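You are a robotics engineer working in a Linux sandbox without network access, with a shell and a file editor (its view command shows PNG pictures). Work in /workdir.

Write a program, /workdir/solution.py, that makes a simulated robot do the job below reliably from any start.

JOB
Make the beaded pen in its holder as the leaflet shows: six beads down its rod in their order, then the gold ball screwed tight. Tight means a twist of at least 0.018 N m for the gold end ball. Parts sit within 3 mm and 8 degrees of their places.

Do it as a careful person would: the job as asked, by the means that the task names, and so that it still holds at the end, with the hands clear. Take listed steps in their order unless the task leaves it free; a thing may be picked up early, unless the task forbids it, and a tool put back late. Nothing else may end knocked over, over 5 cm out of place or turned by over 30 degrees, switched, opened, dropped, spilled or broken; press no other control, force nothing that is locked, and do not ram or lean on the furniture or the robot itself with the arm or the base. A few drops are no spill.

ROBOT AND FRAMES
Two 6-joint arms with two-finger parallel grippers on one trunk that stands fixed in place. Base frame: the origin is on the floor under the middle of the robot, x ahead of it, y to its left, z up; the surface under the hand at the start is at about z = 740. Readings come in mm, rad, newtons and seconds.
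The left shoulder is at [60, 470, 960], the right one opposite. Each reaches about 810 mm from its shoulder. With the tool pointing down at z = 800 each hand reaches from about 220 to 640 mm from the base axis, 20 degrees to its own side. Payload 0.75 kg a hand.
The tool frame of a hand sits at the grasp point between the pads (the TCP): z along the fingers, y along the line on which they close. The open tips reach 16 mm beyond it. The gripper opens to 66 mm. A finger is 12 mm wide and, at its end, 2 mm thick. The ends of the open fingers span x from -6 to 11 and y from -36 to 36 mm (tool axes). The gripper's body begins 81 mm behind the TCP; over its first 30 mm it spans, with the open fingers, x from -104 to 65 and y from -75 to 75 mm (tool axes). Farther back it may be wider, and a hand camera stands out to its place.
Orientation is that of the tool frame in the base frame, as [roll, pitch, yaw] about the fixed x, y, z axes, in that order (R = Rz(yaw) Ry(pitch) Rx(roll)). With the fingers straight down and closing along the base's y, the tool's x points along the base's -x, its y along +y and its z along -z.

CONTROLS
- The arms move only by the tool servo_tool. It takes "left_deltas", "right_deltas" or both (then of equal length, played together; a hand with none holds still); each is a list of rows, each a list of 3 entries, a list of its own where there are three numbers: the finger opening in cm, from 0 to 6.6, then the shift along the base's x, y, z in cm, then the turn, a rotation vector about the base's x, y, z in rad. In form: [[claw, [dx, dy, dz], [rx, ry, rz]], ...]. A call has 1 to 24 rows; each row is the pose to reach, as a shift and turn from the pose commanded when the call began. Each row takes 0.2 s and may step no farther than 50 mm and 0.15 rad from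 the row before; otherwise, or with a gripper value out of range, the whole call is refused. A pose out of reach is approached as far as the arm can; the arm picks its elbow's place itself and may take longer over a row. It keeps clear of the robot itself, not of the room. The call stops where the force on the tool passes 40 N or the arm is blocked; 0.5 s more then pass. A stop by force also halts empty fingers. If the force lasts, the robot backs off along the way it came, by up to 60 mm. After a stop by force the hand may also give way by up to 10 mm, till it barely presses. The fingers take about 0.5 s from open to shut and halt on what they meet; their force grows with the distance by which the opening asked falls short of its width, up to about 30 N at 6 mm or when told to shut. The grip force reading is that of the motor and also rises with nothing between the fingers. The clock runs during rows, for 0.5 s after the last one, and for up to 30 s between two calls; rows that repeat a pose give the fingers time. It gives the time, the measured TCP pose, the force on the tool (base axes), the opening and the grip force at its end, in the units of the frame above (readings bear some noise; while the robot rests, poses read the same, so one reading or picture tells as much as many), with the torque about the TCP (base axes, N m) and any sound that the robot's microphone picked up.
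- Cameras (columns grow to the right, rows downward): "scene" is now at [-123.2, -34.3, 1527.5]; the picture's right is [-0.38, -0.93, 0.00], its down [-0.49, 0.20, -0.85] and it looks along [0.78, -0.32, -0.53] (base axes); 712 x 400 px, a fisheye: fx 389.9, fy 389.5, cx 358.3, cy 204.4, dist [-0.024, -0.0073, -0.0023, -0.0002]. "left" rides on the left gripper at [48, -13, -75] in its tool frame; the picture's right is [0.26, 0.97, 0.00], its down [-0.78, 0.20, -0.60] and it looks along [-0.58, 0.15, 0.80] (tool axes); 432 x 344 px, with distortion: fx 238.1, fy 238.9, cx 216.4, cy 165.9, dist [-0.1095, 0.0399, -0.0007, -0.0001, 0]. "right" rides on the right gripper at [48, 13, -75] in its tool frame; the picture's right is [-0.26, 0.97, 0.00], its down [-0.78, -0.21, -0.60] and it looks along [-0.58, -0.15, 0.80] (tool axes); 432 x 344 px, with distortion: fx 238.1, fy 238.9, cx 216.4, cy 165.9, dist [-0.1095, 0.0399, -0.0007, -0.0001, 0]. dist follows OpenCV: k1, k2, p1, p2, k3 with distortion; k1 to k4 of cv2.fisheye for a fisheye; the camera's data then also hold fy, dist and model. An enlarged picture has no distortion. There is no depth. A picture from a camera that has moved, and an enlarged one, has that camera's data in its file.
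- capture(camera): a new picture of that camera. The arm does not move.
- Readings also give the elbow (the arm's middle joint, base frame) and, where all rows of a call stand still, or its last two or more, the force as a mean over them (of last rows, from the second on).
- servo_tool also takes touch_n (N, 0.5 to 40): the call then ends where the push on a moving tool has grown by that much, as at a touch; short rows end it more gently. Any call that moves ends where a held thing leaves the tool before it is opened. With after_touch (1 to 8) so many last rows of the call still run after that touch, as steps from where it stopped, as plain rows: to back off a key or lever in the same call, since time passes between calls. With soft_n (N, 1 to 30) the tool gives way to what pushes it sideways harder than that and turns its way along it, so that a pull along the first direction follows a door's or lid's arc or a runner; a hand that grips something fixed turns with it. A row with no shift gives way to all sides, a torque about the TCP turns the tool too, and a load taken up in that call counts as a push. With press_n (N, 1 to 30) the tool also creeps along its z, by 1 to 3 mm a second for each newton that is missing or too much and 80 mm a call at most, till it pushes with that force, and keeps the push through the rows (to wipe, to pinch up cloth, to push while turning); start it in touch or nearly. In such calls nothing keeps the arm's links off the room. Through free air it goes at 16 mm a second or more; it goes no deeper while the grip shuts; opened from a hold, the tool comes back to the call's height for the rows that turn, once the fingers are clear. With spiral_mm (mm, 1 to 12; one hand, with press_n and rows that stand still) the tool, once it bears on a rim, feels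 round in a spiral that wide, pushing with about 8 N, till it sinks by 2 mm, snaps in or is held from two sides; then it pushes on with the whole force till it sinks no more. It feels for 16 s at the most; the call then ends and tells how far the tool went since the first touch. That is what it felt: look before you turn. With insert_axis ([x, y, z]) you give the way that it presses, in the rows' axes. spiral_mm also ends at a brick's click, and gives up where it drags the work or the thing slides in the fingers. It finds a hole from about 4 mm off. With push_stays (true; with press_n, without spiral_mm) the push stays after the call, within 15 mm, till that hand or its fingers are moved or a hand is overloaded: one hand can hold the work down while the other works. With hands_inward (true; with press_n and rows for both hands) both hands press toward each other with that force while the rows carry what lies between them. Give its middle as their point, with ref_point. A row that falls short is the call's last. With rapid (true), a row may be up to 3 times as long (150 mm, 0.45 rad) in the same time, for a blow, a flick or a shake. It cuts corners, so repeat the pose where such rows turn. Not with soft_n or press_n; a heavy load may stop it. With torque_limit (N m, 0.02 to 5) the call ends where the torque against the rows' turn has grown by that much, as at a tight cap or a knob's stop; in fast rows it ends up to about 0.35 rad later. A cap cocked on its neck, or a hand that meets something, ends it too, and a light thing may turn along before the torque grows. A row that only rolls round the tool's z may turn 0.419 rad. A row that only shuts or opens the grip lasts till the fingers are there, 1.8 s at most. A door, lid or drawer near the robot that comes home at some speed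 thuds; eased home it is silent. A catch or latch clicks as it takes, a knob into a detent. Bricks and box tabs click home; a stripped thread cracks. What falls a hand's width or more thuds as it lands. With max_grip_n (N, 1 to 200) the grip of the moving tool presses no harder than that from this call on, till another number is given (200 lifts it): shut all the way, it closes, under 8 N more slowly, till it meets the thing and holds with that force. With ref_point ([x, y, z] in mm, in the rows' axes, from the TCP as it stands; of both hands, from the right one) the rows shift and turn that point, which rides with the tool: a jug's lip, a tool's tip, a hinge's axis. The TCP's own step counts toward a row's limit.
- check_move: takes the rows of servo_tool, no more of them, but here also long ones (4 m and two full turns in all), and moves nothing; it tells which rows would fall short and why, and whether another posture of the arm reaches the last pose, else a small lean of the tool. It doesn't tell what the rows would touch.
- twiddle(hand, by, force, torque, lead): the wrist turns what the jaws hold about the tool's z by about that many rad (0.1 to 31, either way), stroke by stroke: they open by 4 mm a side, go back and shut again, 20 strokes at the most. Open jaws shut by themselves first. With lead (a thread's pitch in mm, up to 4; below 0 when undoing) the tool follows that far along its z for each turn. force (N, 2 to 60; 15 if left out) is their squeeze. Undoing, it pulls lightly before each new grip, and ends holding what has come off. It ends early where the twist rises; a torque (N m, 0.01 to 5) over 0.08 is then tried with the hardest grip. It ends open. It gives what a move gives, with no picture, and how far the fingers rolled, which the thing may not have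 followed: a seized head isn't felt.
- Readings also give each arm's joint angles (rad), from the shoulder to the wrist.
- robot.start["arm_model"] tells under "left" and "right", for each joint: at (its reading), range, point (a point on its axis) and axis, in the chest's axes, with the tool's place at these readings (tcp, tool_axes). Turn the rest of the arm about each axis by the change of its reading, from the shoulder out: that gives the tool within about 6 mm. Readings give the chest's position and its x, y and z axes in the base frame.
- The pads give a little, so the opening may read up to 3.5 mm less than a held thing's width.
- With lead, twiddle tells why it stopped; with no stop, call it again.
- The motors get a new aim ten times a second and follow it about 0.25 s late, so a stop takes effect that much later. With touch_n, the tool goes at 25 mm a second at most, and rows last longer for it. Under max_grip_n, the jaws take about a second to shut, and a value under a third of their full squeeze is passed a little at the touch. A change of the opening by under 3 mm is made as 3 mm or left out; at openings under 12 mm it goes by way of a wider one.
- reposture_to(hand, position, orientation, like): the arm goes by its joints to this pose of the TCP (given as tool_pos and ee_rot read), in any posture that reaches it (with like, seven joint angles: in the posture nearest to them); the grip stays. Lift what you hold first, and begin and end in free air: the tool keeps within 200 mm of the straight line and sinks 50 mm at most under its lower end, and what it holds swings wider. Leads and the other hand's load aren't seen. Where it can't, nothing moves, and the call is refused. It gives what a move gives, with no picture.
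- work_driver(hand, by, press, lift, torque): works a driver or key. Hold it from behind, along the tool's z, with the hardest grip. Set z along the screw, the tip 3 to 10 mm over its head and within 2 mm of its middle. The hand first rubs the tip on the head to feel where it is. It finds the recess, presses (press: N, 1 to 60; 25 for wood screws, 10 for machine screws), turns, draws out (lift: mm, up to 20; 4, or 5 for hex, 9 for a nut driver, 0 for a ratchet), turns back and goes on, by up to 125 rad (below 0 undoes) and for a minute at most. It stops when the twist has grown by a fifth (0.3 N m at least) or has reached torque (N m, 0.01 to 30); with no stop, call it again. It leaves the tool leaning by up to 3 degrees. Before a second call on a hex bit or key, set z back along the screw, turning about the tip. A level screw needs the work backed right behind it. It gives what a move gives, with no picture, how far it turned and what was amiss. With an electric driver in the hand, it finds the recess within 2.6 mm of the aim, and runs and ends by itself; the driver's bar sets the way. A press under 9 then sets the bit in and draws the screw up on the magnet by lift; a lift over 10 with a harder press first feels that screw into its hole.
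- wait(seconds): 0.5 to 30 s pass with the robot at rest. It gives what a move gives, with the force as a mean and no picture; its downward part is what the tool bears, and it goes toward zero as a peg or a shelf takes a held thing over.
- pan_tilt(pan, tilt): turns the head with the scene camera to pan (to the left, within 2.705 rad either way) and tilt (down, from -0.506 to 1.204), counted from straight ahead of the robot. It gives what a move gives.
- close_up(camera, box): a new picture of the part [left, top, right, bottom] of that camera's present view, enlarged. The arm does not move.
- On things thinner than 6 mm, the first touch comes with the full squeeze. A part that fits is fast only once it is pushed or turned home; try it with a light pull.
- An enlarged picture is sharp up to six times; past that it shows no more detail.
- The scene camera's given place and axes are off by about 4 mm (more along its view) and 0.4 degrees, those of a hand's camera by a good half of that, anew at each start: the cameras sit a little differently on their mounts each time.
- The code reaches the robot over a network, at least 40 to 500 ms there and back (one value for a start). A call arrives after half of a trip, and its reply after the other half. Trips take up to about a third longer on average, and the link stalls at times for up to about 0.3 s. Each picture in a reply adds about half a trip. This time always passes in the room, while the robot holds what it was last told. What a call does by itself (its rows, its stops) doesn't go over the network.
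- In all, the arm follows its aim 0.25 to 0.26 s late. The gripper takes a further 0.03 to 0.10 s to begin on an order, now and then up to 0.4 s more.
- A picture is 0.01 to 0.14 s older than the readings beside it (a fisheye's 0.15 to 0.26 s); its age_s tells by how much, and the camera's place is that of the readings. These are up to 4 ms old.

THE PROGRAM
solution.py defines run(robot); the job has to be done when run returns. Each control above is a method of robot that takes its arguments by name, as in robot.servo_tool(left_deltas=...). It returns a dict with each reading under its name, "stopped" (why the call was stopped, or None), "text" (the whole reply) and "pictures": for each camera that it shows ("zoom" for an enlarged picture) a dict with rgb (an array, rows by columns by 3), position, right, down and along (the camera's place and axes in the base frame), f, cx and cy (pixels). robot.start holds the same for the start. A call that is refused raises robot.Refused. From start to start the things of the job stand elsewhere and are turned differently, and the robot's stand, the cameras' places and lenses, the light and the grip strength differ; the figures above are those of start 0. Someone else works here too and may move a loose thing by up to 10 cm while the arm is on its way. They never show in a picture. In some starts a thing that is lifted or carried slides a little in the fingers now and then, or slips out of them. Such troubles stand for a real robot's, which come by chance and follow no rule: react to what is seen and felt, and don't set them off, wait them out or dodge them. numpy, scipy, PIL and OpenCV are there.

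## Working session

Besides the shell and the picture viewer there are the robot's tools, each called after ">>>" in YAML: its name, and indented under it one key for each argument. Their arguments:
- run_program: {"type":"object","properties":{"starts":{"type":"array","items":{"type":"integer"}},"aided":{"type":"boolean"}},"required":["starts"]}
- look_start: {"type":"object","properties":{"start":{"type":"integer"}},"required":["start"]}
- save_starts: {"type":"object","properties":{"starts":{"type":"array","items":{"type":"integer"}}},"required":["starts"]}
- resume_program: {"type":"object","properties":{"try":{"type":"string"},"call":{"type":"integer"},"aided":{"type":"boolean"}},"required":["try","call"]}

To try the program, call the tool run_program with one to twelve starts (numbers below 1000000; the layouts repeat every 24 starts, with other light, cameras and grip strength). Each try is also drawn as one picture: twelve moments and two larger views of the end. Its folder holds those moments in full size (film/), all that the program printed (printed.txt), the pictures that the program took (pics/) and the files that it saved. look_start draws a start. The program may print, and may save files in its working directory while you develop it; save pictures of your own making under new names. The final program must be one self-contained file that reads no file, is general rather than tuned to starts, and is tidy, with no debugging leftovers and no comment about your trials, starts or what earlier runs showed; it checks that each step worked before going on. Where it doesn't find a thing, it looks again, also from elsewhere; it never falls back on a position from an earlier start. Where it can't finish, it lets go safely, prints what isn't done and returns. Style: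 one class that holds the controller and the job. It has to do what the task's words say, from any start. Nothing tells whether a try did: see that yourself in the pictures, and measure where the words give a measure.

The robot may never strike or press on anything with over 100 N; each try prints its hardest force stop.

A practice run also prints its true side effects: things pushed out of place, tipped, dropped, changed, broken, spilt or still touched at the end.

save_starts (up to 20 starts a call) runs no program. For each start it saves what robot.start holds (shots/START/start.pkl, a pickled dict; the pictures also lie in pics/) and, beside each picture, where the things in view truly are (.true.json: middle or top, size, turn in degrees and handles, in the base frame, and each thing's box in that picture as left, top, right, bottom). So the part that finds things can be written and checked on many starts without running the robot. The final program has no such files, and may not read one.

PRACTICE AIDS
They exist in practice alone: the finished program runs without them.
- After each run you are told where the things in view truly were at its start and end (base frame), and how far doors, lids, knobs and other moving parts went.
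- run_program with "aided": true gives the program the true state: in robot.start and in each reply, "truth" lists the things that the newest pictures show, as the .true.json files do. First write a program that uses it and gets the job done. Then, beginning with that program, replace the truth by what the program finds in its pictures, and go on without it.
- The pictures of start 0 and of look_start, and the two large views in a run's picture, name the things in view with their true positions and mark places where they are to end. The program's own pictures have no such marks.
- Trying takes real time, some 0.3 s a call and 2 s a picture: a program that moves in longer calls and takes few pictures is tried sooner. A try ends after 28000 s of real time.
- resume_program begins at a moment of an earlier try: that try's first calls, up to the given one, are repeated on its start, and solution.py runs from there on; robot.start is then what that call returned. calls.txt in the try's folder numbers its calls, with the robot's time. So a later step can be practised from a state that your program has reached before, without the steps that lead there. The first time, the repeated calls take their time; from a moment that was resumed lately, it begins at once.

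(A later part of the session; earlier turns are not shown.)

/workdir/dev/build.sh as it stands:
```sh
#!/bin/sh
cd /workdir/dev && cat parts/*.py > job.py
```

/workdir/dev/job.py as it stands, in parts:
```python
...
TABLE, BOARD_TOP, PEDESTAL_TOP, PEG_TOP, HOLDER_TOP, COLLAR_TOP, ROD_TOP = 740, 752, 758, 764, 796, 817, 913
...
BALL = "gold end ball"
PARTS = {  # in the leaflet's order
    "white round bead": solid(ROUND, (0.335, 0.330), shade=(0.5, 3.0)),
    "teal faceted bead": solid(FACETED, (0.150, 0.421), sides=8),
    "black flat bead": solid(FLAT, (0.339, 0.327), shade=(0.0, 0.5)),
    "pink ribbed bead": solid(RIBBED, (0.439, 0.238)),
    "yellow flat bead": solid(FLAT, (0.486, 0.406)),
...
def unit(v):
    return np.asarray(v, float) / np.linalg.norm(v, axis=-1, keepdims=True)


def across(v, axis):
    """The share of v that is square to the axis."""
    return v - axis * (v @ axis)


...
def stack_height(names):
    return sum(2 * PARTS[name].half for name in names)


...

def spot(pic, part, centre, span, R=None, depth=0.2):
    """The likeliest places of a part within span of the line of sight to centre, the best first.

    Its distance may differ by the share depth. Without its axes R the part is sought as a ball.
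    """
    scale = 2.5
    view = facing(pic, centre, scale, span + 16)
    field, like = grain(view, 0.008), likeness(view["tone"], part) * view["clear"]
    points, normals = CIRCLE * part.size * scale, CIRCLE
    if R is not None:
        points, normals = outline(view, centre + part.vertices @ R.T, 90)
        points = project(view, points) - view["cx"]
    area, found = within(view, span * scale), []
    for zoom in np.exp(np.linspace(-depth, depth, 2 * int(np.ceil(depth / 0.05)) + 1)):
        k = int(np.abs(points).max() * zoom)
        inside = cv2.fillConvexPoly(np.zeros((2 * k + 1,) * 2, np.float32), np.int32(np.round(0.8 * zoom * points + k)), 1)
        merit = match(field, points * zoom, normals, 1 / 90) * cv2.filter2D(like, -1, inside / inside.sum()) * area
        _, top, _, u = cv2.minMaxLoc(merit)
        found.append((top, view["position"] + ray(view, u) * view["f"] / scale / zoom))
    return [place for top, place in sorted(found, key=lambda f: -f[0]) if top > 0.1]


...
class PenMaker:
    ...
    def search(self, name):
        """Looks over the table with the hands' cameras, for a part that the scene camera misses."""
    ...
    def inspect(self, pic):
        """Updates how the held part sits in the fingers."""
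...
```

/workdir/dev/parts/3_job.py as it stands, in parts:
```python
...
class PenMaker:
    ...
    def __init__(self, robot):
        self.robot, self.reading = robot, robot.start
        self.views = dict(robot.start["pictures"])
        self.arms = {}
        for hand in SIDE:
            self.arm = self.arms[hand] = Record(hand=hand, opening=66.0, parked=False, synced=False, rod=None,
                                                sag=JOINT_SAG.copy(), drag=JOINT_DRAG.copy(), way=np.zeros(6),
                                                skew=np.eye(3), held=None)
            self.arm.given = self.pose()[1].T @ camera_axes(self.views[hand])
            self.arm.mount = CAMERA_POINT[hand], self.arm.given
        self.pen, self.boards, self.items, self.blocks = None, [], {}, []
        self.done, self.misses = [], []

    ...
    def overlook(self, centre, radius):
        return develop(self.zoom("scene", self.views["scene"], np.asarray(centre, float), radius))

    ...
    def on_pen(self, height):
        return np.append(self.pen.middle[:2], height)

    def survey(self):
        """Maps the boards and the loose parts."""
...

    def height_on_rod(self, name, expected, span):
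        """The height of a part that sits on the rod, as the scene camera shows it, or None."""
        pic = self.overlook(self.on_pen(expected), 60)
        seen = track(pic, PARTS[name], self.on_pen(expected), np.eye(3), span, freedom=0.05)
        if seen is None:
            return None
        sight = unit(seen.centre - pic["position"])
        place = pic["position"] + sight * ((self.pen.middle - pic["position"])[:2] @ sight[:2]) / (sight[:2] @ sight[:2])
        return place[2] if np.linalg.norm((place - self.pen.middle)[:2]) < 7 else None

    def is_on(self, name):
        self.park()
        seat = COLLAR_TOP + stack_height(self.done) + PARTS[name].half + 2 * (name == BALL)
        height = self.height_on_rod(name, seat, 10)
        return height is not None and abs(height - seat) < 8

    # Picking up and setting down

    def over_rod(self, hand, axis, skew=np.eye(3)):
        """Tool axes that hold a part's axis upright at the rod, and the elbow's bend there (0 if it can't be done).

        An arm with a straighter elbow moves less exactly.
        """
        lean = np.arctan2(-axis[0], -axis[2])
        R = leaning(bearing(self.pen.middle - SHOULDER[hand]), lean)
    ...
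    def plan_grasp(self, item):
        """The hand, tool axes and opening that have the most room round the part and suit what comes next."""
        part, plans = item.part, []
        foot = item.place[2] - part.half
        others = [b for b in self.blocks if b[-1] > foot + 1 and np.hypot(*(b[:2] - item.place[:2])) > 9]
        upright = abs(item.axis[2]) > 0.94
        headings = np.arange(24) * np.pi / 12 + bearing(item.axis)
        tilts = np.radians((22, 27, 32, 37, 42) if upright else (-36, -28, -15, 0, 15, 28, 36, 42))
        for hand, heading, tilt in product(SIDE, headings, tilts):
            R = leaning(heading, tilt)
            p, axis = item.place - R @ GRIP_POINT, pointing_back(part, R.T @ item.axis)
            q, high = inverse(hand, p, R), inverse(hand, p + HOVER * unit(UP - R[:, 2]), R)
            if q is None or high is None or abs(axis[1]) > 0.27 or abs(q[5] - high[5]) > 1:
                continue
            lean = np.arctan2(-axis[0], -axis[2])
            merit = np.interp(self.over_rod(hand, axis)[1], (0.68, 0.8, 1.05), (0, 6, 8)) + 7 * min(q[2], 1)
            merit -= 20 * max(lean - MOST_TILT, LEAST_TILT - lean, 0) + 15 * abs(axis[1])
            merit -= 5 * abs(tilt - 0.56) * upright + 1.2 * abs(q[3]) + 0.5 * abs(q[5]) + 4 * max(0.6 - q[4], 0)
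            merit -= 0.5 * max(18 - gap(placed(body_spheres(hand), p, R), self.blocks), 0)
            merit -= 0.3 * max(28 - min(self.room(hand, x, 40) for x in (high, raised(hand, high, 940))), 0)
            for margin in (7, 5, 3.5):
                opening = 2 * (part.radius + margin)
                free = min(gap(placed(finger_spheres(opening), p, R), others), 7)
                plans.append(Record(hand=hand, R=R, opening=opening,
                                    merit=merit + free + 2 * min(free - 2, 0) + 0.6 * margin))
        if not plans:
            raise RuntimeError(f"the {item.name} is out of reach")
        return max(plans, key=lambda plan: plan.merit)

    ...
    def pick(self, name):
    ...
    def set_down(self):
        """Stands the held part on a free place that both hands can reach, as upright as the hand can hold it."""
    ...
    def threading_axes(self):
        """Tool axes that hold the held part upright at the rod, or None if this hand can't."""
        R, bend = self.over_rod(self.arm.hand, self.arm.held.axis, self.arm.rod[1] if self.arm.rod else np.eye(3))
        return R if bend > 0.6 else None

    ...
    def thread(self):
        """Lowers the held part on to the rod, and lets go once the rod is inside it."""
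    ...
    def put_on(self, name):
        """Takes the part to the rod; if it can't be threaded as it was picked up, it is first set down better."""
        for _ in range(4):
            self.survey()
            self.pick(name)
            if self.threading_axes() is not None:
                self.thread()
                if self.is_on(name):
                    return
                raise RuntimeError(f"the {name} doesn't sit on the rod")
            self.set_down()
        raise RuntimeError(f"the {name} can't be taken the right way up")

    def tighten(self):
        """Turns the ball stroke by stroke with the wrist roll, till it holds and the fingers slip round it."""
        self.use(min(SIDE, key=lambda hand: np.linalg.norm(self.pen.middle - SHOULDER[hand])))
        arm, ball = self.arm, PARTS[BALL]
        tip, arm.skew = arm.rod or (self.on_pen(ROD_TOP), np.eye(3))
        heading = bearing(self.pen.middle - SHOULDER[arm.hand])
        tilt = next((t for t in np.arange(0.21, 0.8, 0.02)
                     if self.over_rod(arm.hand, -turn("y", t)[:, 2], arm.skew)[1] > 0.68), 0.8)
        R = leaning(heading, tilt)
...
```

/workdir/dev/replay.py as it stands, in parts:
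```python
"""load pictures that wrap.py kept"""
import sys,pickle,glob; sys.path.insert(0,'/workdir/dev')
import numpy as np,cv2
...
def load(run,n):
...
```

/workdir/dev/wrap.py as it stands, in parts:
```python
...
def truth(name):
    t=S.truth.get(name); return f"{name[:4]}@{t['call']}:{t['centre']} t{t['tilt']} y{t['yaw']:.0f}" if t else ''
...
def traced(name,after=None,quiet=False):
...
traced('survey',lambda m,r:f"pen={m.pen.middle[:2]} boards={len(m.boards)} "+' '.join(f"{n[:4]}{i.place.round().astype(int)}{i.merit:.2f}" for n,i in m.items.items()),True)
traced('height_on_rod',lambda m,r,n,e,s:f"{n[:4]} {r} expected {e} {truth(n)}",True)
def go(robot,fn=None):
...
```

View /tmp/m.png

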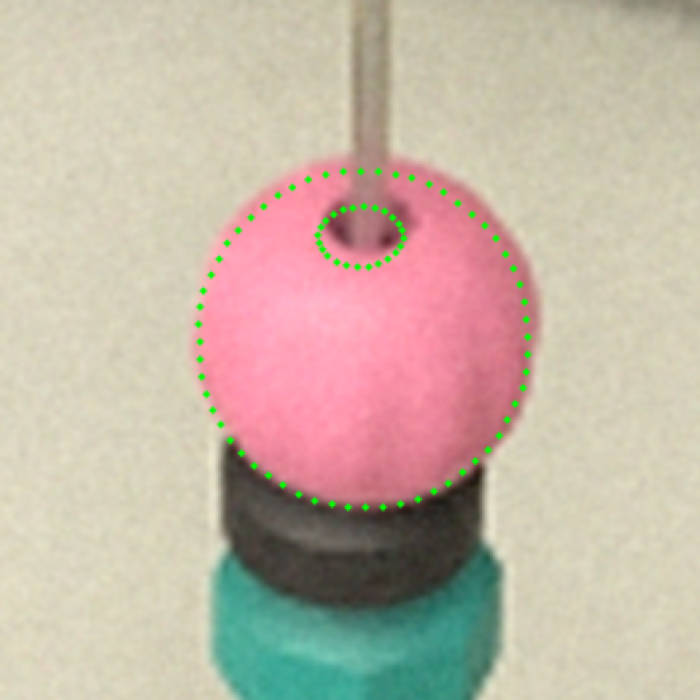

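```bash
cd /workdir; cat > /tmp/a.py <<'EOF'
import sys; sys.path.insert(0,'/workdir/dev')
from replay import *
import inspect
src=inspect.getsource(job.spot).replace("return [place for top, place in sorted(found, key=lambda f: -f[0]) if top > 0.1]","return max(found,key=lambda f:f[0])")
exec(src.replace('def spot','def spot2'))
names=list(PARTS)
for n in (15,47,60,70):
    kind,p,(name,centre,a,k)=load('025_start2',n)
    out=[]
    for i,nm in enumerate(names):
        c=np.r_[centre[:2],COLLAR_TOP+stack_height(names[:i])+PARTS[nm].half]
        m,pl=spot2(p,PARTS[nm],c,8,np.eye(3),depth=0.01); out.append(f"{nm[:4]} {m:.2f} {np.linalg.norm(across(pl-c,unit(c-p['position']))):.1f}")
    print(n,' | '.join(out))
EOF
python3 /tmp/a.py
```

```text
15 whit 0.57 1.3 | teal 0.00 8.0 | blac -0.00 34.3 | pink 0.00 8.1 | yell 0.00 7.9 | purp 0.01 7.7 | gold 0.01 7.7
47 whit 0.24 0.6 | teal 0.71 0.9 | blac 0.00 7.7 | pink 0.00 7.8 | yell 0.00 8.0 | purp 0.01 7.8 | gold 0.01 7.5
60 whit 0.25 1.8 | teal 0.28 1.5 | blac 0.73 1.7 | pink 0.00 6.1 | yell 0.00 7.6 | purp 0.01 7.3 | gold 0.01 6.6
70 whit 0.26 1.8 | teal 0.31 0.4 | blac 0.19 7.7 | pink 0.72 1.7 | yell 0.00 7.5 | purp 0.01 7.1 | gold 0.01 7.1
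```

```bash
cd /workdir; python3 - <<'EOF'
p='dev/parts/3_job.py'; s=open(p).read()
a=s.index('    def height_on_rod'); b=s.index('    # Picking up and setting down')
s=s[:a]+'''    def is_on(self, name):
        """Whether the scene camera shows the part that was last let go at the rod in its place on the stack."""
        if self.released != name:
            return False
        seat = self.on_pen(COLLAR_TOP + stack_height(self.done) + PARTS[name].half + 2 * (name == BALL))
        return bool(spot(self.overlook(seat, 60), PARTS[name], seat, 7, np.eye(3), depth=0.01))

'''+s[b:]
s=s.replace("self.done, self.misses = [], []","self.done, self.misses, self.released = [], [], None")
a=s.index('        for _ in range(4):\n            self.survey()'); b=s.index('    def tighten')
s=s[:a]+'''        for _ in range(5):
            self.survey()
            if self.is_on(name):
                return
            self.pick(name)
            if self.threading_axes() is None:
                self.set_down()
            else:
                self.thread()
                self.released = name
        raise RuntimeError(f"the {name} doesn't get on to the rod")

'''+s[b:]
s=s.replace('''        if not plans:
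            raise RuntimeError(f"the {item.name} is out of reach")''','''        if not plans:
            self.misses.append(item.place)
            raise RuntimeError(f"the {item.name} is out of reach")''')
s=s.replace('swing_','stroke')
open(p,'w').write(s)
p='dev/wrap.py'; s=open(p).read()
s=s.replace('''traced('height_on_rod',lambda m,r,n,e,s:f"{n[:4]} {r} expected {e} {truth(n)}",True)''','''traced('is_on',lambda m,r,n:f"{n[:4]} {r} {truth(n)}",True)''')
open(p,'w').write(s)
EOF
sh dev/build.sh; cat solution.py; python3 -c "
import sys; sys.path.insert(0,'dev'); import wrap"
```

```text
import sys; sys.path.insert(0,'/workdir/dev')
import wrap
def run(robot):
    wrap.go(robot)
```

>>> run_program:
  starts: [0,3,5,7]
  aided: true

```text
start 0: the program ran to its end; ended at 896 s after 643 calls; force stops 0; side effects: none; picture: runs/026_start0/film.png
truly, at the start (base frame, mm): white round bead middle [358.0, 69.0, 748.0], turned -112.0 degrees; teal faceted bead middle [498.0, 46.0, 747.0], turned 81.0 degrees; black flat bead middle [497.0, -178.0, 763.0], turned -100.0 degrees; pink ribbed bead middle [568.0, 269.0, 751.0], turned -20.0 degrees; yellow flat bead middle [447.0, -142.0, 763.0], turned -100.0 degrees; purple round bead middle [428.0, 247.0, 748.0], turned 2.0 degrees; gold end ball middle [548.0, 152.0, 760.0], turned -100.0 degrees; pink pen blank middle [475.0, -40.0, 829.0], turned -90.0 degrees; bead board middle [536.0, 163.0, 752.0], turned -110.0 degrees; blue faceted bead middle [572.0, 179.0, 765.0], turned -110.0 degrees; red round bead middle [429.0, -249.0, 766.0], turned -100.0 degrees; bead board middle [465.0, -200.0, 752.0], turned -100.0 degrees; green ribbed bead middle [488.0, -232.0, 769.0],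 turned -100.0 degrees
truly, at the end (base frame, mm): white round bead middle [474.0, -40.0, 825.0], turned -126.0 degrees; teal faceted bead middle [475.0, -41.0, 841.0], turned 72.0 degrees; black flat bead middle [475.0, -41.0, 854.0], turned -146.0 degrees; pink ribbed bead middle [475.0, -41.0, 869.0], turned -19.0 degrees; yellow flat bead middle [475.0, -41.0, 885.0], turned 160.0 degrees; purple round bead middle [475.0, -40.0, 898.0], turned -140.0 degrees; gold end ball middle [475.0, -40.0, 915.0], turned -86.0 degrees; white supply box middle [550.0, 460.0, 767.0], turned -87.0 degrees; brown supply box middle [560.0, -540.0, 767.0], turned -94.0 degrees; blue faceted bead middle [572.0, 179.0, 765.0], turned -110.0 degrees; bead board middle [461.0, -201.0, 752.0], turned -98.0 degrees
Setback: the purple round bead isn't where it seemed to be
Setback: the part has turned in the fingers
Setback: the right arm stopped short: stopped in row 6 (right hand): the held thing left the tool; the commanded pose is now the measured one
The pen is finished.
calls 643 t 896 cpu 116

start 3: the program ran to its end; ended at 954 s after 640 calls; force stops 0; side effects: none; picture: runs/026_start3/film.png
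truly, at the start (base frame, mm): white round bead middle [423.0, 52.0, 749.0], turned -47.0 degrees; teal faceted bead middle [463.0, 375.0, 747.0], turned 102.0 degrees; black flat bead middle [549.0, -145.0, 763.0], turned -102.0 degrees; pink ribbed bead middle [617.0, 127.0, 751.0], turned 36.0 degrees; yellow flat bead middle [500.0, -107.0, 763.0], turned -102.0 degrees; purple round bead middle [400.0, -33.0, 748.0], turned 105.0 degrees; gold end ball middle [601.0, 272.0, 748.0], turned 33.0 degrees; red round bead middle [477.0, -213.0, 766.0], turned -102.0 degrees; green ribbed bead middle [538.0, -198.0, 769.0], turned -102.0 degrees; bead board middle [516.0, -166.0, 752.0], turned -102.0 degrees; pink pen blank middle [525.0, 60.0, 829.0], turned -90.0 degrees; brown supply box middle [610.0, -440.0, 767.0], turned -94.0 degrees; bead board middle [525.0, 245.0, 752.0], turned -90.0 degrees; blue faceted bead middle [553.0, 272.0, 765.0], turned -90.0 degrees
truly, at the end (base frame, mm): white round bead middle [525.0, 60.0, 825.0], turned 72.0 degrees; teal faceted bead middle [526.0, 60.0, 841.0], turned 165.0 degrees; pink ribbed bead middle [525.0, 60.0, 869.0], turned 20.0 degrees; yellow flat bead middle [526.0, 60.0, 885.0], turned -65.0 degrees; purple round bead middle [526.0, 60.0, 898.0], turned -30.0 degrees; gold end ball middle [525.0, 60.0, 914.0], turned 96.0 degrees; brown supply box middle [610.0, -440.0, 767.0], turned -94.0 degrees; blue faceted bead middle [553.0, 272.0, 765.0], turned -90.0 degrees; white supply box middle [600.0, 560.0, 767.0], turned -87.0 degrees; bead board middle [525.0, 245.0, 752.0], turned -90.0 degrees
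Setback: the left arm stopped short: stopped in row 6 (left hand): the held thing left the tool; the commanded pose is now the measured one
The pen is finished.
calls 640 t 954 cpu 118

start 5: the program ran to its end; ended at 687 s after 474 calls; force stops 0; side effects: none; picture: runs/026_start5/film.png
truly, at the start (base frame, mm): teal faceted bead middle [376.0, 23.0, 747.0], turned -12.0 degrees; black flat bead middle [427.0, -120.0, 763.0], turned -61.0 degrees; pink ribbed bead middle [352.0, 130.0, 751.0], turned -67.0 degrees; yellow flat bead middle [365.0, -124.0, 763.0], turned -61.0 degrees; purple round bead middle [399.0, 157.0, 748.0], turned 141.0 degrees; gold end ball middle [554.0, 229.0, 748.0], turned 86.0 degrees; blue faceted bead middle [481.0, 251.0, 765.0], turned -83.0 degrees; bead board middle [456.0, 221.0, 752.0], turned -83.0 degrees; green ribbed bead middle [454.0, -167.0, 769.0], turned -61.0 degrees; pink pen blank middle [475.0, 60.0, 829.0], turned -90.0 degrees; red round bead middle [418.0, -218.0, 766.0], turned -61.0 degrees; bead board middle [416.0, -157.0, 752.0], turned -61.0 degrees
truly, at the end (base frame, mm): teal faceted bead middle [475.0, 60.0, 841.0], turned 6.0 degrees; pink ribbed bead middle [475.0, 60.0, 869.0], turned 153.0 degrees; yellow flat bead middle [475.0, 60.0, 885.0], turned -42.0 degrees; purple round bead middle [475.0, 60.0, 898.0], turned 84.0 degrees; gold end ball middle [475.0, 60.0, 915.0], turned 25.0 degrees; brown supply box middle [560.0, -440.0, 767.0], turned -94.0 degrees; blue faceted bead middle [481.0, 251.0, 765.0], turned -83.0 degrees; white supply box middle [550.0, 560.0, 767.0], turned -87.0 degrees; bead board middle [456.0, 221.0, 752.0], turned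 -83.0 degrees
Setback: the white round bead isn't where it seemed to be
Setback: the left arm stopped short: stopped in row 6 (left hand): the held thing left the tool; the commanded pose is now the measured one
The pen is finished.
calls 474 t 687 cpu 105

start 7: the program ran to its end; ended at 1545 s after 898 calls; force stops 1, the hardest at 40 N; side effects: none; picture: runs/026_start7/film.png
truly, at the start (base frame, mm): white round bead middle [559.0, -213.0, 748.0], turned -66.0 degrees; teal faceted bead middle [567.0, 53.0, 747.0], turned -125.0 degrees; black flat bead middle [426.0, -262.0, 763.0], turned -64.0 degrees; yellow flat bead middle [364.0, -262.0, 763.0], turned -64.0 degrees; purple round bead middle [380.0, 165.0, 748.0], turned 60.0 degrees; gold end ball middle [455.0, 162.0, 748.0], turned -90.0 degrees; blue faceted bead middle [503.0, 72.0, 765.0], turned -90.0 degrees; bead board middle [475.0, 45.0, 752.0], turned -90.0 degrees; pink pen blank middle [475.0, -140.0, 829.0], turned -90.0 degrees; red round bead middle [412.0, -359.0, 766.0], turned -64.0 degrees; green ribbed bead middle [450.0, -310.0, 769.0], turned -64.0 degrees; bead board middle [413.0, -298.0, 752.0], turned -64.0 degrees
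truly, at the end (base frame, mm): teal faceted bead middle [474.0, -140.0, 841.0], turned -96.0 degrees; pink ribbed bead middle [474.0, -140.0, 869.0], turned 125.0 degrees; yellow flat bead middle [474.0, -140.0, 885.0], turned -10.0 degrees; purple round bead middle [474.0, -140.0, 898.0], turned -146.0 degrees; gold end ball middle [474.0, -141.0, 915.0], turned -23.0 degrees; white supply box middle [550.0, 360.0, 767.0], turned -87.0 degrees; bead board middle [412.0, -299.0, 752.0], turned -63.0 degrees; brown supply box middle [560.0, -640.0, 767.0], turned -94.0 degrees
Setback: a pose is out of reach
Setback: the right arm stopped short: stopped in row 6 (right hand): the held thing left the tool; the commanded pose is now the measured one
Setback: the ball doesn't come tight
Setback: the right arm stopped short: stopped in row 4 (right hand): the held thing left the tool; the commanded pose is now the measured one
Setback: the right arm stopped short: stopped in row 1 (right hand): the force on the tool passed its limit at 40 N (the readings are from after the stop); the commanded pose is now the measured one
The pen is finished.
calls 898 t 1545 cpu 138
```

```bash
cd /workdir; for s in 5; do echo == $s; grep -n -A70 '> put_on . gold' runs/026_start$s/log.txt | grep -v '= move' | cut -c1-200 | head -120; done
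```

```text
== 5
325: 281  393.9 > put_on l gold end ball
326- 283  393.9  = survey pen=[482.0 56.0] boards=2 gree[463 -166 769]0.77 red [428 -218 766]0.75 blue[487 249 766]0.67 gold[562 227 748]0.63
327- 283  393.9  = is_on gold False gold@283:[554.0, 229.0, 748.0] t0 y86
328- 283  393.9  > pick l gold end ball
329- 283  393.9   = plan_grasp left heading=-30 radial=-26 tilt=22 op=30.0 merit=24.8
331- 286  409.6   recog #62 gold d=[-6.1 3.3 -2.0] tool=[22.1 -2.9 64.6] axis=[4.7 3.7]+ sc=0.86 hole=0.00 0.6s
332- 286  409.6   > close_in l gold . [3.7 0.0 11.4] R
334- 288  412.1    track #63 gold d=[0.1 3.2 1.3] tool=[11.5 2.5 26.7] axis=[3.8 2.3]+ sc=0.80 hole=0.00 0.1s
340- 294  418.2    track #64 gold d=[2.1 1.3 -1.0] tool=[3.7 0.6 13.2] axis=[3.5 6.1]+ sc=0.80 hole=0.00 0.1s
341- 295  419.8   = set_fingers 0 -> 14.9 M=0.022
344- 298  423.1   track #65 gold d=[-0.5 0.8 0.9] tool=[3.8 0.4 12.5] axis=[1.5 -1.0]+ sc=0.78 hole=0.00 0.1s
345- 298  423.1   = inspect c=[3.8 0.4 12.5] lean=24.8 side=0.4 op=14.9 gold@298:[553.0, 229.0, 788.0] t3 y86
346- 298  423.1  > thread l
348- 300  427.2   > find_rod l [477.1 63.5 913.7] 12
349- 302  428.5    rod #66 merit=1.99 d=[-1.1 -0.9 1.6]
350- 304  430.8    rod #67 merit=2.25 d=[-1.7 -1.8 0.3]
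351- 304  430.8    locate [476.5 61.4 913.4] d=[-0.6 -2.0 -0.3] axis=[-2.1 -0.9] misfit=0.9
352- 305  432.7   = find_rod [476.5 61.4 913.4] skew=[2.8 -2.9 0.0]
353- 305  432.7   > align l [476.5 61.4 913.4]
358- 310  437.4    track #68 gold d=[-0.7 0.5 0.8] tool=[4.2 0.3 11.4] axis=[-0.7 2.4]+ sc=0.93 hole=0.00 0.1s
359- 310  437.4    = inspect c=[4.2 0.3 11.4] lean=22.7 side=1.0 op=14.9 gold@310:[475.0, 59.0, 932.0] t2 y73
360- 310  437.4    rod #69 merit=2.42 d=[-0.7 0.7 0.4]
361- 310  437.4   = align tip=[476.4 61.7 913.1] off=[-0.9 0.4 11.1] elbow=1.243 pink@310:[475.0, 59.0, 829.0] t1 y-90 gold@310:[475.0, 59.0, 932.0] t2 y73
368- 316  444.8   > lower l [7.3 0.1 18.7] [476.4 61.7 913.1] R (1, 4, 6.5)
372- 319  449.2   = lower went=[2.4 -1.2 -2.4]
373- 320  449.2   track #70 gold d=[0.2 -0.1 -0.1] tool=[4.1 0.3 11.5] axis=[-1.2 1.1]+ sc=0.94 hole=0.00 0.1s
374- 320  449.2   = inspect c=[4.1 0.3 11.5] lean=24.0 side=0.4 op=14.9 gold@320:[478.0, 57.0, 919.0] t2 y71
375- 322  451.7   = set_fingers 30.0 -> 30.0 M=-0.007
377- 326  455.6  = survey pen=[482.0 56.0] boards=2 red [428 -218 766]0.76 gree[463 -166 769]0.74 blue[487 249 766]0.67 gold[394 -168 766]0.26
378- 327  455.6  = is_on gold True gold@327:[474.0, 61.0, 919.0] t1 y72
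379- 327  455.6 > tighten l
381- 330  465.0  track #71 gold d=[-3.1 2.3 0.6] tool=[7.2 -0.2 37.2] axis=[-1.4 0.7]+ sc=0.95 hole=0.00 0.1s
382- 330  465.0  > close_in l gold . [-0.2 0.0 8.5] R
384- 332  466.4   track #72 gold d=[0.3 -0.1 -0.0] tool=[3.3 -1.0 23.3] axis=[-1.2 0.6]+ sc=0.96 hole=0.00 0.1s
387- 335  469.3   track #73 gold d=[-0.3 0.0 0.1] tool=[0.5 -0.1 8.8] axis=[-1.0 0.5]+ sc=0.95 hole=0.00 0.1s
388- 337  472.6  = set_fingers 0 -> 15.8 M=-0.064
389- 339  475.3  = set_fingers 26 -> 26.2 M=0.023
390- 341  478.2  = set_fingers 0 -> 15.5 M=0.010
391- 343  480.5  = set_fingers 26 -> 25.6 M=0.002
392- 345  483.8  = set_fingers 0 -> 15.5 M=-0.014
393- 347  486.4  = set_fingers 26 -> 26.2 M=0.020
394- 349  490.1  = set_fingers 0 -> 15.3 M=-0.029
395- 351  492.8  = set_fingers 26 -> 26.5 M=0.013
```

View /workdir/runs/026_start5/film.png

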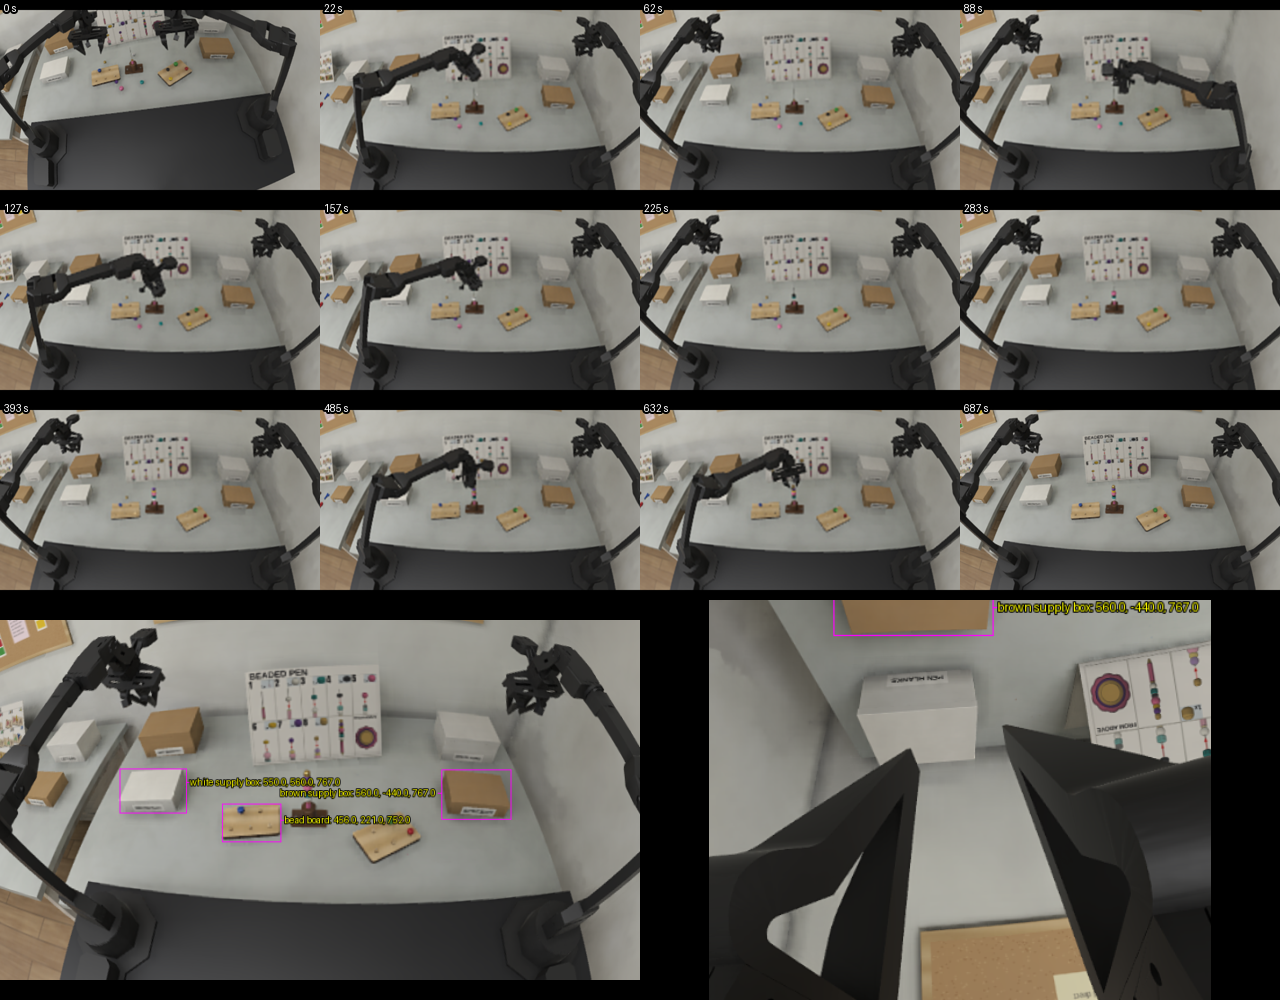

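```bash
cd /workdir/runs; for s in 0 3 5 7; do echo == $s; ls -l --time-style=full-iso 026_start$s/dbg/*.pkl | awk '{print $7,$9}' | sed -n '1p;20p;40p;60p;$p' | cut -c1-8,19-; ls -l --time-style=full-iso 026_start$s/log.txt | awk '{print $7}'; done; head -5 026_start5/calls.txt | cut -c1-200; nproc; uptime; free -m
```

```text
== 0
13:49:55 026_start0/dbg/001.pkl
13:54:08 026_start0/dbg/020.pkl
13:59:48 026_start0/dbg/040.pkl
14:03:51 026_start0/dbg/060.pkl
14:29:46 026_start0/dbg/116.pkl
14:46:18.177071512
== 3
13:49:55 026_start3/dbg/001.pkl
13:54:47 026_start3/dbg/020.pkl
14:01:55 026_start3/dbg/040.pkl
14:06:02 026_start3/dbg/060.pkl
14:31:04 026_start3/dbg/113.pkl
14:54:30.262459301
== 5
13:49:55 026_start5/dbg/001.pkl
13:54:58 026_start5/dbg/020.pkl
14:01:20 026_start5/dbg/040.pkl
14:06:31 026_start5/dbg/060.pkl
14:21:08 026_start5/dbg/076.pkl
14:30:28.746729921
== 7
13:49:54 026_start7/dbg/001.pkl
13:55:17 026_start7/dbg/020.pkl
14:01:14 026_start7/dbg/040.pkl
14:07:14 026_start7/dbg/060.pkl
15:57:15 026_start7/dbg/118.pkl
16:46:27.732365523
1 1.4 s reposture_to
2 2.5 s servo_tool
3 3.6 s servo_tool
4 3.7 s close_up
5 5.0 s servo_tool
2
 16:49:07 up  7:12,  0 users,  load average: 0.02, 0.01, 0.00
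               total        used        free      shared  buff/cache   available
Mem:            3984         357        3603          13         249        3627
Swap:              0           0           0
```

```bash
cd /workdir/runs; cat > ../dev/tw.py <<'EOF'
import sys,re
for r in sys.argv[1:]:
    L=open(f'/workdir/runs/{r}/log.txt').read().split('\n'); i=next(i for i,l in enumerate(L) if '> tighten' in l); out=[]; print('==',r)
    for l in L[i:]:
        m=re.search(r'set_fingers 0 -> (\S+) M=(\S+)',l)
        if m: out.append(f"{m[1]}/{float(m[2])*1e3:.0f}")
        elif 'set_fingers' not in l and '= move' not in l and 'close_in' not in l:
            if out: print('    ',len(out),' '.join(out)); out=[]
            print(l[:150])
EOF
python3 ../dev/tw.py 026_start5 026_start0 026_start3 026_start7
```

```text
== 026_start5
 327  455.6 > tighten l
 330  465.0  track #71 gold d=[-3.1 2.3 0.6] tool=[7.2 -0.2 37.2] axis=[-1.4 0.7]+ sc=0.95 hole=0.00 0.1s
 332  466.4   track #72 gold d=[0.3 -0.1 -0.0] tool=[3.3 -1.0 23.3] axis=[-1.2 0.6]+ sc=0.96 hole=0.00 0.1s
 335  469.3   track #73 gold d=[-0.3 0.0 0.1] tool=[0.5 -0.1 8.8] axis=[-1.0 0.5]+ sc=0.95 hole=0.00 0.1s
     14 15.8/-64 15.5/10 15.5/-14 15.3/-29 15.5/17 15.5/-1 16.0/-23 14.5/-24 15.5/-37 15.1/13 15.1/-22 14.7/-36 14.1/-71 13.7/-15
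 390  558.2  STOPPED stopped in row 6 (left hand): the held thing left the tool; the commanded pose is now the measured one
 390  558.2  RAISE RuntimeError('the left arm stopped short: stopped in row 6 (left hand): the held thing left the tool; the commanded pose is now the
 390  558.2 > clear_hand l
 395  565.1 > tighten l
 398  568.9  track #74 gold d=[-2.0 0.9 -2.3] tool=[7.6 0.8 41.0] axis=[-0.8 0.2]+ sc=0.95 hole=0.00 0.1s
 400  570.6   track #75 gold d=[-0.0 0.0 0.1] tool=[4.9 0.6 26.9] axis=[-1.0 0.3]+ sc=0.95 hole=0.00 0.1s
 404  574.9   track #76 gold d=[-0.1 0.0 -0.1] tool=[0.3 0.6 7.3] axis=[0.0 -0.4]+ sc=0.96 hole=0.00 0.0s
     17 15.3/-58 15.1/-55 16.0/12 16.0/31 16.4/-37 15.5/-41 16.2/-1 16.4/-68 16.0/24 15.8/-77 15.8/25 16.0/-9 15.5/-46 15.5/11 15.5/-56 15.5/10 15.5/-67

== 026_start0
 433  574.6 > tighten r
 436  583.1  track #111 gold d=[1.8 -2.0 0.7] tool=[2.4 -2.5 37.6] axis=[-0.9 0.2]+ sc=0.96 hole=0.00 0.1s
 439  585.7   track #112 gold d=[-0.3 0.2 0.1] tool=[4.9 0.6 28.5] axis=[-1.1 0.2]+ sc=0.97 hole=0.00 0.1s
 441  587.3   track #113 gold d=[-0.3 -0.1 -0.1] tool=[0.2 1.7 9.4] axis=[-1.2 -0.0]+ sc=0.97 hole=0.00 0.0s
     15 14.9/-8 15.3/-10 16.0/-42 15.8/-16 16.0/-34 16.0/-9 16.0/-21 15.1/-20 15.1/-80 15.3/-44 14.7/-2 14.9/-21 14.7/-24 14.7/-13 14.7/-15
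 500  678.2  STOPPED stopped in row 6 (right hand): the held thing left the tool; the commanded pose is now the measured one
 500  678.2  RAISE RuntimeError('the right arm stopped short: stopped in row 6 (right hand): the held thing left the tool; the commanded pose is now t
 500  678.2 > clear_hand r
 505  685.3 > tighten r
 508  689.4  track #114 gold d=[2.6 -1.6 -2.8] tool=[2.7 -1.0 45.1] axis=[-0.2 0.7]+ sc=0.96 hole=0.00 0.1s
 510  691.2   track #115 gold d=[0.4 0.1 -0.6] tool=[2.6 1.6 26.9] axis=[-0.2 0.7]+ sc=0.96 hole=0.00 0.1s
 513  694.0   track #116 gold d=[-0.2 0.1 0.8] tool=[-0.0 1.7 8.9] axis=[0.2 0.8]+ sc=0.96 hole=0.00 0.1s
     32 15.5/44 15.8/27 15.8/-8 15.5/-29 16.2/8 16.2/3 16.0/3 16.4/10 16.4/47 16.2/1 16.2/-4 16.0/-34 16.2/13 16.0/11 16.2/-25 16.2/-5 16.0/6 15.8/22 15.8/21 15.5/14 15.3/10 15.5/61 15.5/65 15.5/-52 15.3/-23 15.3/68 15.8/8 15.5/39 15.3/-38 15.3/24 15.5/-89 15.3/3

== 026_start3
 462  643.3 > tighten l
 465  651.8  track #106 gold d=[1.7 0.7 -0.3] tool=[1.7 1.2 36.3] axis=[1.0 -0.5]+ sc=0.93 hole=0.00 0.1s
 468  654.3   track #107 gold d=[-0.2 0.3 0.2] tool=[7.8 -0.8 24.4] axis=[0.6 -0.1]+ sc=0.91 hole=0.00 0.1s
 475  661.4   track #108 gold d=[-0.3 -0.3 0.2] tool=[-0.5 -0.6 1.6] axis=[-0.2 0.1]+ sc=0.93 hole=0.00 0.0s
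 480  666.0   track #109 gold d=[-0.0 0.2 0.0] tool=[0.2 -0.8 6.5] axis=[0.1 0.4]+ sc=0.95 hole=0.00 0.0s
 484  669.5   track #110 gold d=[0.2 0.1 0.1] tool=[0.1 -0.3 6.3] axis=[0.2 0.3]+ sc=0.93 hole=0.00 0.1s
     14 15.6/-48 15.6/-61 16.0/-19 16.0/-30 16.4/34 16.4/-24 16.4/-52 16.4/-29 16.4/-66 16.0/-38 16.0/-42 15.8/-84 15.2/-22 15.2/-50
 539  757.3  STOPPED stopped in row 6 (left hand): the held thing left the tool; the commanded pose is now the measured one
 539  757.3  RAISE RuntimeError('the left arm stopped short: stopped in row 6 (left hand): the held thing left the tool; the commanded pose is now the
 539  757.3 > clear_hand l
 544  764.7 > tighten l
 547  768.7  track #111 gold d=[1.2 0.2 -3.0] tool=[5.7 -0.3 42.2] axis=[0.6 -0.5]+ sc=0.95 hole=0.00 0.1s
 551  772.9   track #112 gold d=[0.0 -0.1 -0.3] tool=[4.6 -1.3 26.2] axis=[1.6 -1.4]+ sc=0.92 hole=0.00 0.1s
 554  776.2   track #113 gold d=[-0.5 -0.4 0.5] tool=[0.9 -0.9 7.7] axis=[0.7 -0.5]+ sc=0.95 hole=0.00 0.1s
     21 15.4/-63 16.0/-50 16.0/-17 16.4/-56 16.0/-63 16.4/-1 16.2/-48 16.4/23 16.4/-27 16.4/-6 18.6/-51 16.6/72 16.4/7 18.4/32 18.0/-30 17.6/-2 16.0/6 17.6/30 16.4/22 18.8/-6 16.6/15

== 026_start7
 490  675.5 > tighten r
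 493  683.4  track #104 gold d=[-0.3 1.2 -0.2] tool=[0.4 1.8 40.5] axis=[-1.2 -0.3]+ sc=0.98 hole=0.00 0.1s
 495  684.9   track #105 gold d=[-0.1 0.0 -0.0] tool=[2.4 0.4 24.5] axis=[-1.2 -0.2]+ sc=0.98 hole=0.00 0.1s
 500  689.5   track #106 gold d=[0.2 -0.1 -0.2] tool=[0.3 -0.5 9.5] axis=[0.1 0.5]+ sc=0.93 hole=0.00 0.1s
     13 15.7/11 15.7/-73 15.7/-5 15.9/2 15.9/46 15.9/-46 15.9/-16 15.7/-42 15.1/31 15.1/-35 15.1/-81 14.8/89 14.2/30
 551  766.0  STOPPED stopped in row 6 (right hand): the held thing left the tool; the commanded pose is now the measured one
 551  766.0  RAISE RuntimeError('the right arm stopped short: stopped in row 6 (right hand): the held thing left the tool; the commanded pose is now t
 551  766.0 > clear_hand r
 556  772.1 > tighten r
 559  775.4  track #107 gold d=[0.1 1.4 -3.2] tool=[3.1 0.7 41.7] axis=[-0.9 -0.2]+ sc=0.97 hole=0.00 0.1s
 561  776.8   track #108 gold d=[-0.3 -0.1 0.3] tool=[3.3 -0.4 25.7] axis=[-0.8 -0.1]+ sc=0.96 hole=0.00 0.1s
 563  778.2   track #109 gold d=[0.1 -0.1 -0.5] tool=[-0.6 -0.7 7.8] axis=[0.6 0.8]+ sc=0.96 hole=0.00 0.1s
     43 14.5/-43 15.1/-41 15.7/-48 16.2/-13 16.2/-74 16.2/-81 16.2/-57 16.2/-6 16.5/-37 16.8/13 16.5/-69 16.8/-6 16.8/-18 16.5/-31 16.8/24 16.5/-24 16.5/-38 16.5/-72 17.4/22 16.8/-64 16.2/7 16.5/1 16.8/25 16.8/21 17.4/38 16.5/-27 17.1/-25 16.8/27 16.5/-42 17.1/-45 16.8/-6 17.1/-25 16.5/-27 17.4/-47 16.8/32 16.5/-4 16.8/-57 16.8/-3 16.8/48 17.1/23 16.8/-34 16.8/53 16.8/-19
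 735 1211.9  RAISE RuntimeError("the ball doesn't come tight")
 735 1211.9 > clear_hand r
 737 1215.5 > tighten r
 740 1219.3  track #110 gold d=[-0.0 0.1 -4.8] tool=[2.2 0.4 42.3] axis=[-0.6 -0.6]+ sc=0.97 hole=0.00 0.1s
 742 1220.8   track #111 gold d=[-0.2 -0.3 0.0] tool=[4.5 -3.3 24.4] axis=[-1.1 -0.8]+ sc=0.97 hole=0.00 0.1s
 747 1225.4   track #112 gold d=[0.1 -0.1 0.1] tool=[-0.1 -0.6 9.2] axis=[0.5 -0.1]+ sc=0.95 hole=0.00 0.0s
     3 15.7/47 15.7/-12 15.4/-50
 758 1240.9  STOPPED stopped in row 4 (right hand): the held thing left the tool; the commanded pose is now the measured one
 758 1240.9  RAISE RuntimeError('the right arm stopped short: stopped in row 4 (right hand): the held thing left the tool; the commanded pose is now t
 758 1240.9 > clear_hand r
 763 1247.1 > tighten r
 766 1250.3  track #113 gold d=[0.2 0.3 -4.7] tool=[3.3 1.5 40.6] axis=[-1.1 -0.8]+ sc=0.97 hole=0.00 0.1s
 768 1251.8   track #114 gold d=[-0.4 -0.4 -0.0] tool=[3.2 0.2 25.5] axis=[-1.0 -0.7]+ sc=0.97 hole=0.00 0.1s
 770 1253.2   track #115 gold d=[-0.1 -0.2 -0.2] tool=[-0.1 -0.4 9.0] axis=[0.6 0.2]+ sc=0.96 hole=0.00 0.0s
     4 15.7/-54 16.2/21 16.2/29 16.8/63
 786 1282.9  STOPPED stopped in row 1 (right hand): the force on the tool passed its limit at 40 N (the readings are from after the stop); the command
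 786 1282.9  RAISE RuntimeError('the right arm stopped short: stopped in row 1 (right hand): the force on the tool passed its limit at 40 N (the readi
 786 1282.9 > clear_hand r
 789 1287.1 > tighten r
 792 1290.8  track #116 gold d=[-0.2 0.1 -4.6] tool=[5.0 -1.8 44.0] axis=[-0.8 -0.7]+ sc=0.97 hole=0.00 0.1s
 794 1292.3   track #117 gold d=[0.2 -0.4 0.3] tool=[4.0 -1.8 25.9] axis=[-1.0 -0.7]+ sc=0.97 hole=0.00 0.1s
 796 1293.8   track #118 gold d=[0.0 -0.0 -0.3] tool=[0.3 -1.0 9.1] axis=[0.8 0.3]+ sc=0.96 hole=0.00 0.1s
     25 15.4/-35 15.4/-17 15.9/-61 16.2/-37 15.7/-36 16.8/-64 16.2/-12 16.5/-44 16.8/-43 16.5/-39 16.2/-43 16.2/-37 16.5/-6 16.5/-25 16.5/-10 16.2/-25 16.5/-19 17.1/-14 16.2/-7 16.5/7 16.8/-9 16.8/-32 16.2/-28 15.7/-53 16.5/9
```

```bash
cd /workdir/runs; awk '$1>=776 && $1<=790' 026_start7/log.txt | cut -c1-170 | head -20; sed -n '780,788p' 026_start7/calls.txt | cut -c1-200; for s in 0 3 5 7; do echo == $s; grep -E 'RAISE|> put_on|> set_down|= lower|NONE|plan_grasp|> search' 026_start$s/log.txt | sed -e 's/merit.*//' -e 's/ op=.*//' | cut -c1-110 | awk '{$2=""; printf "%s |", $0} END {print ""}' | sed -e 's/= plan_grasp//g' -e 's/= lower went=//g' -e 's/> put_on/\n/g' -e 's/  */ /g' -e 's/RAISE RuntimeError//g' | cut -c1-700; done
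```

```text
 776 1264.6  = set_fingers 0 -> 16.2 M=0.021
 778 1267.4  = set_fingers 26 -> 26.4 M=0.083
 780 1270.4  = set_fingers 0 -> 16.2 M=0.029
 782 1273.3  = set_fingers 26 -> 26.1 M=0.047
 784 1280.6  = set_fingers 0 -> 16.8 M=0.063
 786 1282.9  STOPPED stopped in row 1 (right hand): the force on the tool passed its limit at 40 N (the readings are from after the stop); the commanded pose is now the m
 786 1282.9  RAISE RuntimeError('the right arm stopped short: stopped in row 1 (right hand): the force on the tool passed its limit at 40 N (the readings are from after t
 786 1282.9 > clear_hand r
 788 1286.3  = move err=[-1.3 -2.0 -2.2] dq=[-2 -4 11 -5 -3 0] -+-++- sag=[2 19 17 -6 -4] drag=[7 15 8]
 789 1287.1 > tighten r
780 1270.4 s servo_tool
781 1272.3 s servo_tool
782 1273.3 s servo_tool
783 1275.0 s servo_tool
784 1280.6 s servo_tool
785 1282.2 s servo_tool
786 1282.9 s servo_tool
787 1285.3 s servo_tool
788 1286.3 s servo_tool
== 0
34 
 r white round bead |38 right heading=60 radial=61 tilt=27 |64 [-0.3 0.7 -29.8] |72 
 r teal faceted bead |74 left heading=-45 radial=-44 tilt=32 |100 [0.7 -0.1 -29.1] |108 
 l black flat bead |110 right heading=90 radial=33 tilt=32 |133 [1.6 3.1 -1.9] |150 [0.1 0.7 -30.1] |158 
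 r pink ribbed bead |160 left heading=60 radial=-22 tilt=37 |163 left heading=-111 radial=-22 tilt=-36 |197 [1.1 -2.7 -7.2] |211 [1.1 -1.6 -10.1] |219 
 l yellow flat bead |221 right heading=150 radial=40 tilt=32 |246 [2.6 2.1 -1.5] |261 [0.7 0.1 -28.5] |269 
 r purple round bead |271 left heading=120 radial=-32 tilt=37 |274 recog #70 purp NONE |275 recog #71 purp NONE |275 ("the purple round bead isn't where it seemed to be") |275 ("the purple round bead isn't where it seemed to be") |277 
 l purple round bead |279 left heading=90 radial=-23 tilt=32 |307 [-0.3 -0.1 -17.5] |315 
 l gold end ball |317 left heading=-30 radial=-33 tilt=32 |352 [1.0 -0.6 -1.7] |356 rod #91 NONE |358 rod #92 NONE |360 rod #93 NONE |365 ('the part has turned in the fingers') |365 ('the part has turned in the fingers') |365 ('the part has turned in the fingers') |365 > set_down l |375 [1.7 -2.1 -30.4] |379 
 l gold end ball |381 right heading=-45 radial=54 tilt=32 |409 [3.3 2.6 -0.1] |413 rod #105 NONE |425 [0.6 1.0 -2.6] |500 ('the right arm stopped short: stopped in row 6 (right hand): the held thing le |
== 3
34 
 r white round bead |38 left heading=30 radial=-50 tilt=32 |41 left heading=-141 radial=-50 tilt=-36 |57 > set_down l |68 [1.6 -3.4 -32.9] |74 left heading=60 radial=-59 tilt=32 |104 [0.3 -0.2 -29.3] |112 
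 l teal faceted bead |114 left heading=135 radial=-14 tilt=32 |142 [-0.3 -0.7 -29.9] |150 
 l black flat bead |152 right heading=-30 radial=33 tilt=42 |170 > set_down r |178 [2.4 4.2 -23.8] |184 left heading=45 radial=-61 tilt=32 |215 [-0.0 -0.7 -29.8] |223 
 l pink ribbed bead |225 left heading=-45 radial=-32 tilt=32 |256 [1.4 -0.6 3.0] |267 [0.8 -1.9 2.1] |281 [0.3 -1.5 2.2] |296 [0.3 -0.2 -28.9] |304 
 l yellow flat bead |306 right heading=-30 radial=39 tilt=42 |321 > set_down r |330 [0.9 2.0 -28.7] |336 left heading=45 radial=-60 tilt=32 |369 [0.4 0.3 -25.7] |377 
 l purple round bead |379 left heading=-60 radial=-57 tilt=27 |411 [0.7 -2.0 -13.2] |419 
 l gold end ball |421 left heading=-0 radial=-21 tilt=27 |454 [1.4 -0.4 -2.7] |539 ('the left arm stopped short: stopped in row 6 (left hand): the held thing left |
== 5
34 
 r white round bead |38 left heading=-75 radial=-38 tilt=37 |41 recog #5 whit NONE |42 recog #6 whit NONE |42 ("the white round bead isn't where it seemed to be") |42 ("the white round bead isn't where it seemed to be") |44 
 l white round bead |46 right heading=75 radial=43 tilt=42 |77 [0.6 -0.7 -31.1] |85 
 r teal faceted bead |87 left heading=-60 radial=-54 tilt=22 |116 [1.9 -1.0 -29.0] |124 
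 l black flat bead |126 left heading=-60 radial=-58 tilt=37 |154 [0.9 -0.1 -28.3] |162 
 l pink ribbed bead |164 left heading=90 radial=-49 tilt=32 |191 [-0.3 -1.3 -29.4] |199 
 l yellow flat bead |201 left heading=-60 radial=-62 tilt=32 |234 [0.4 0.3 -27.4] |242 
 l purple round bead |244 left heading=15 radial=-42 tilt=32 |273 [0.3 -0.2 -16.8] |281 
 l gold end ball |283 left heading=-30 radial=-26 tilt=22 |319 [2.4 -1.2 -2.4] |390 ('the left arm stopped short: stopped in row 6 (left hand): the held thing left |
== 7
34 
 r white round bead |38 right heading=45 radial=28 tilt=22 |64 [-0.7 -1.2 -29.4] |72 
 r teal faceted bead |74 left heading=-45 radial=-39 tilt=27 |85 > set_down l |96 [0.5 -2.6 -34.6] |102 right heading=-45 radial=52 tilt=32 |131 [0.4 -0.3 -29.8] |139 
 r black flat bead |141 right heading=135 radial=31 tilt=32 |167 [1.0 -0.5 -29.7] |175 
 r pink ribbed bead |177 right heading=45 radial=35 tilt=22 |205 [2.8 3.1 1.0] |221 [-0.1 -0.6 -30.1] |229 
 r yellow flat bead |231 right heading=-165 radial=35 tilt=32 |260 [0.1 -0.0 -27.6] |268 
 r purple round bead |270 right heading=60 radial=64 tilt=42 |273 ('a pose is out of reach') |273 ('a pose is out of reach') |273 ('a pose is out of reach') |275 
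 r purple round bead |277 left heading=120 radial=-35 tilt=32 |291 > set_down l |303 [0.5 -1.8 -35.1] |309 right heading=-45 radial=52 tilt=32 |337 [0.0 0.4 -17.7] |345 
 r gold end ball |347 left heading=-150 radial=-37 tilt=32 |359 > set_down l |370 [0.8 -1.5 -36.0] |376 right heading=-45 radial=52 tilt=32 |411 [1.0 -0.5 -5.8] |419 right heading=-60 radial=42 tilt=32 |422 right heading=120 radial=42 tilt=36 |436 > set_down r |447 [-1.1 -0.2 -36.5] |454 right heading=180 radial=58 tilt=32 |482 [1.6 1.6 -3.7] |551 ('the right arm stopped short: stopped in row 6 (right hand): the held thing le |735 ("the ball doesn't come tight") |758 ('the right arm stopped short: stopped in row 4 (right hand): the held thing le |786 ('the right arm stopped short: stopped in row 1 (right hand): the force on the |
```

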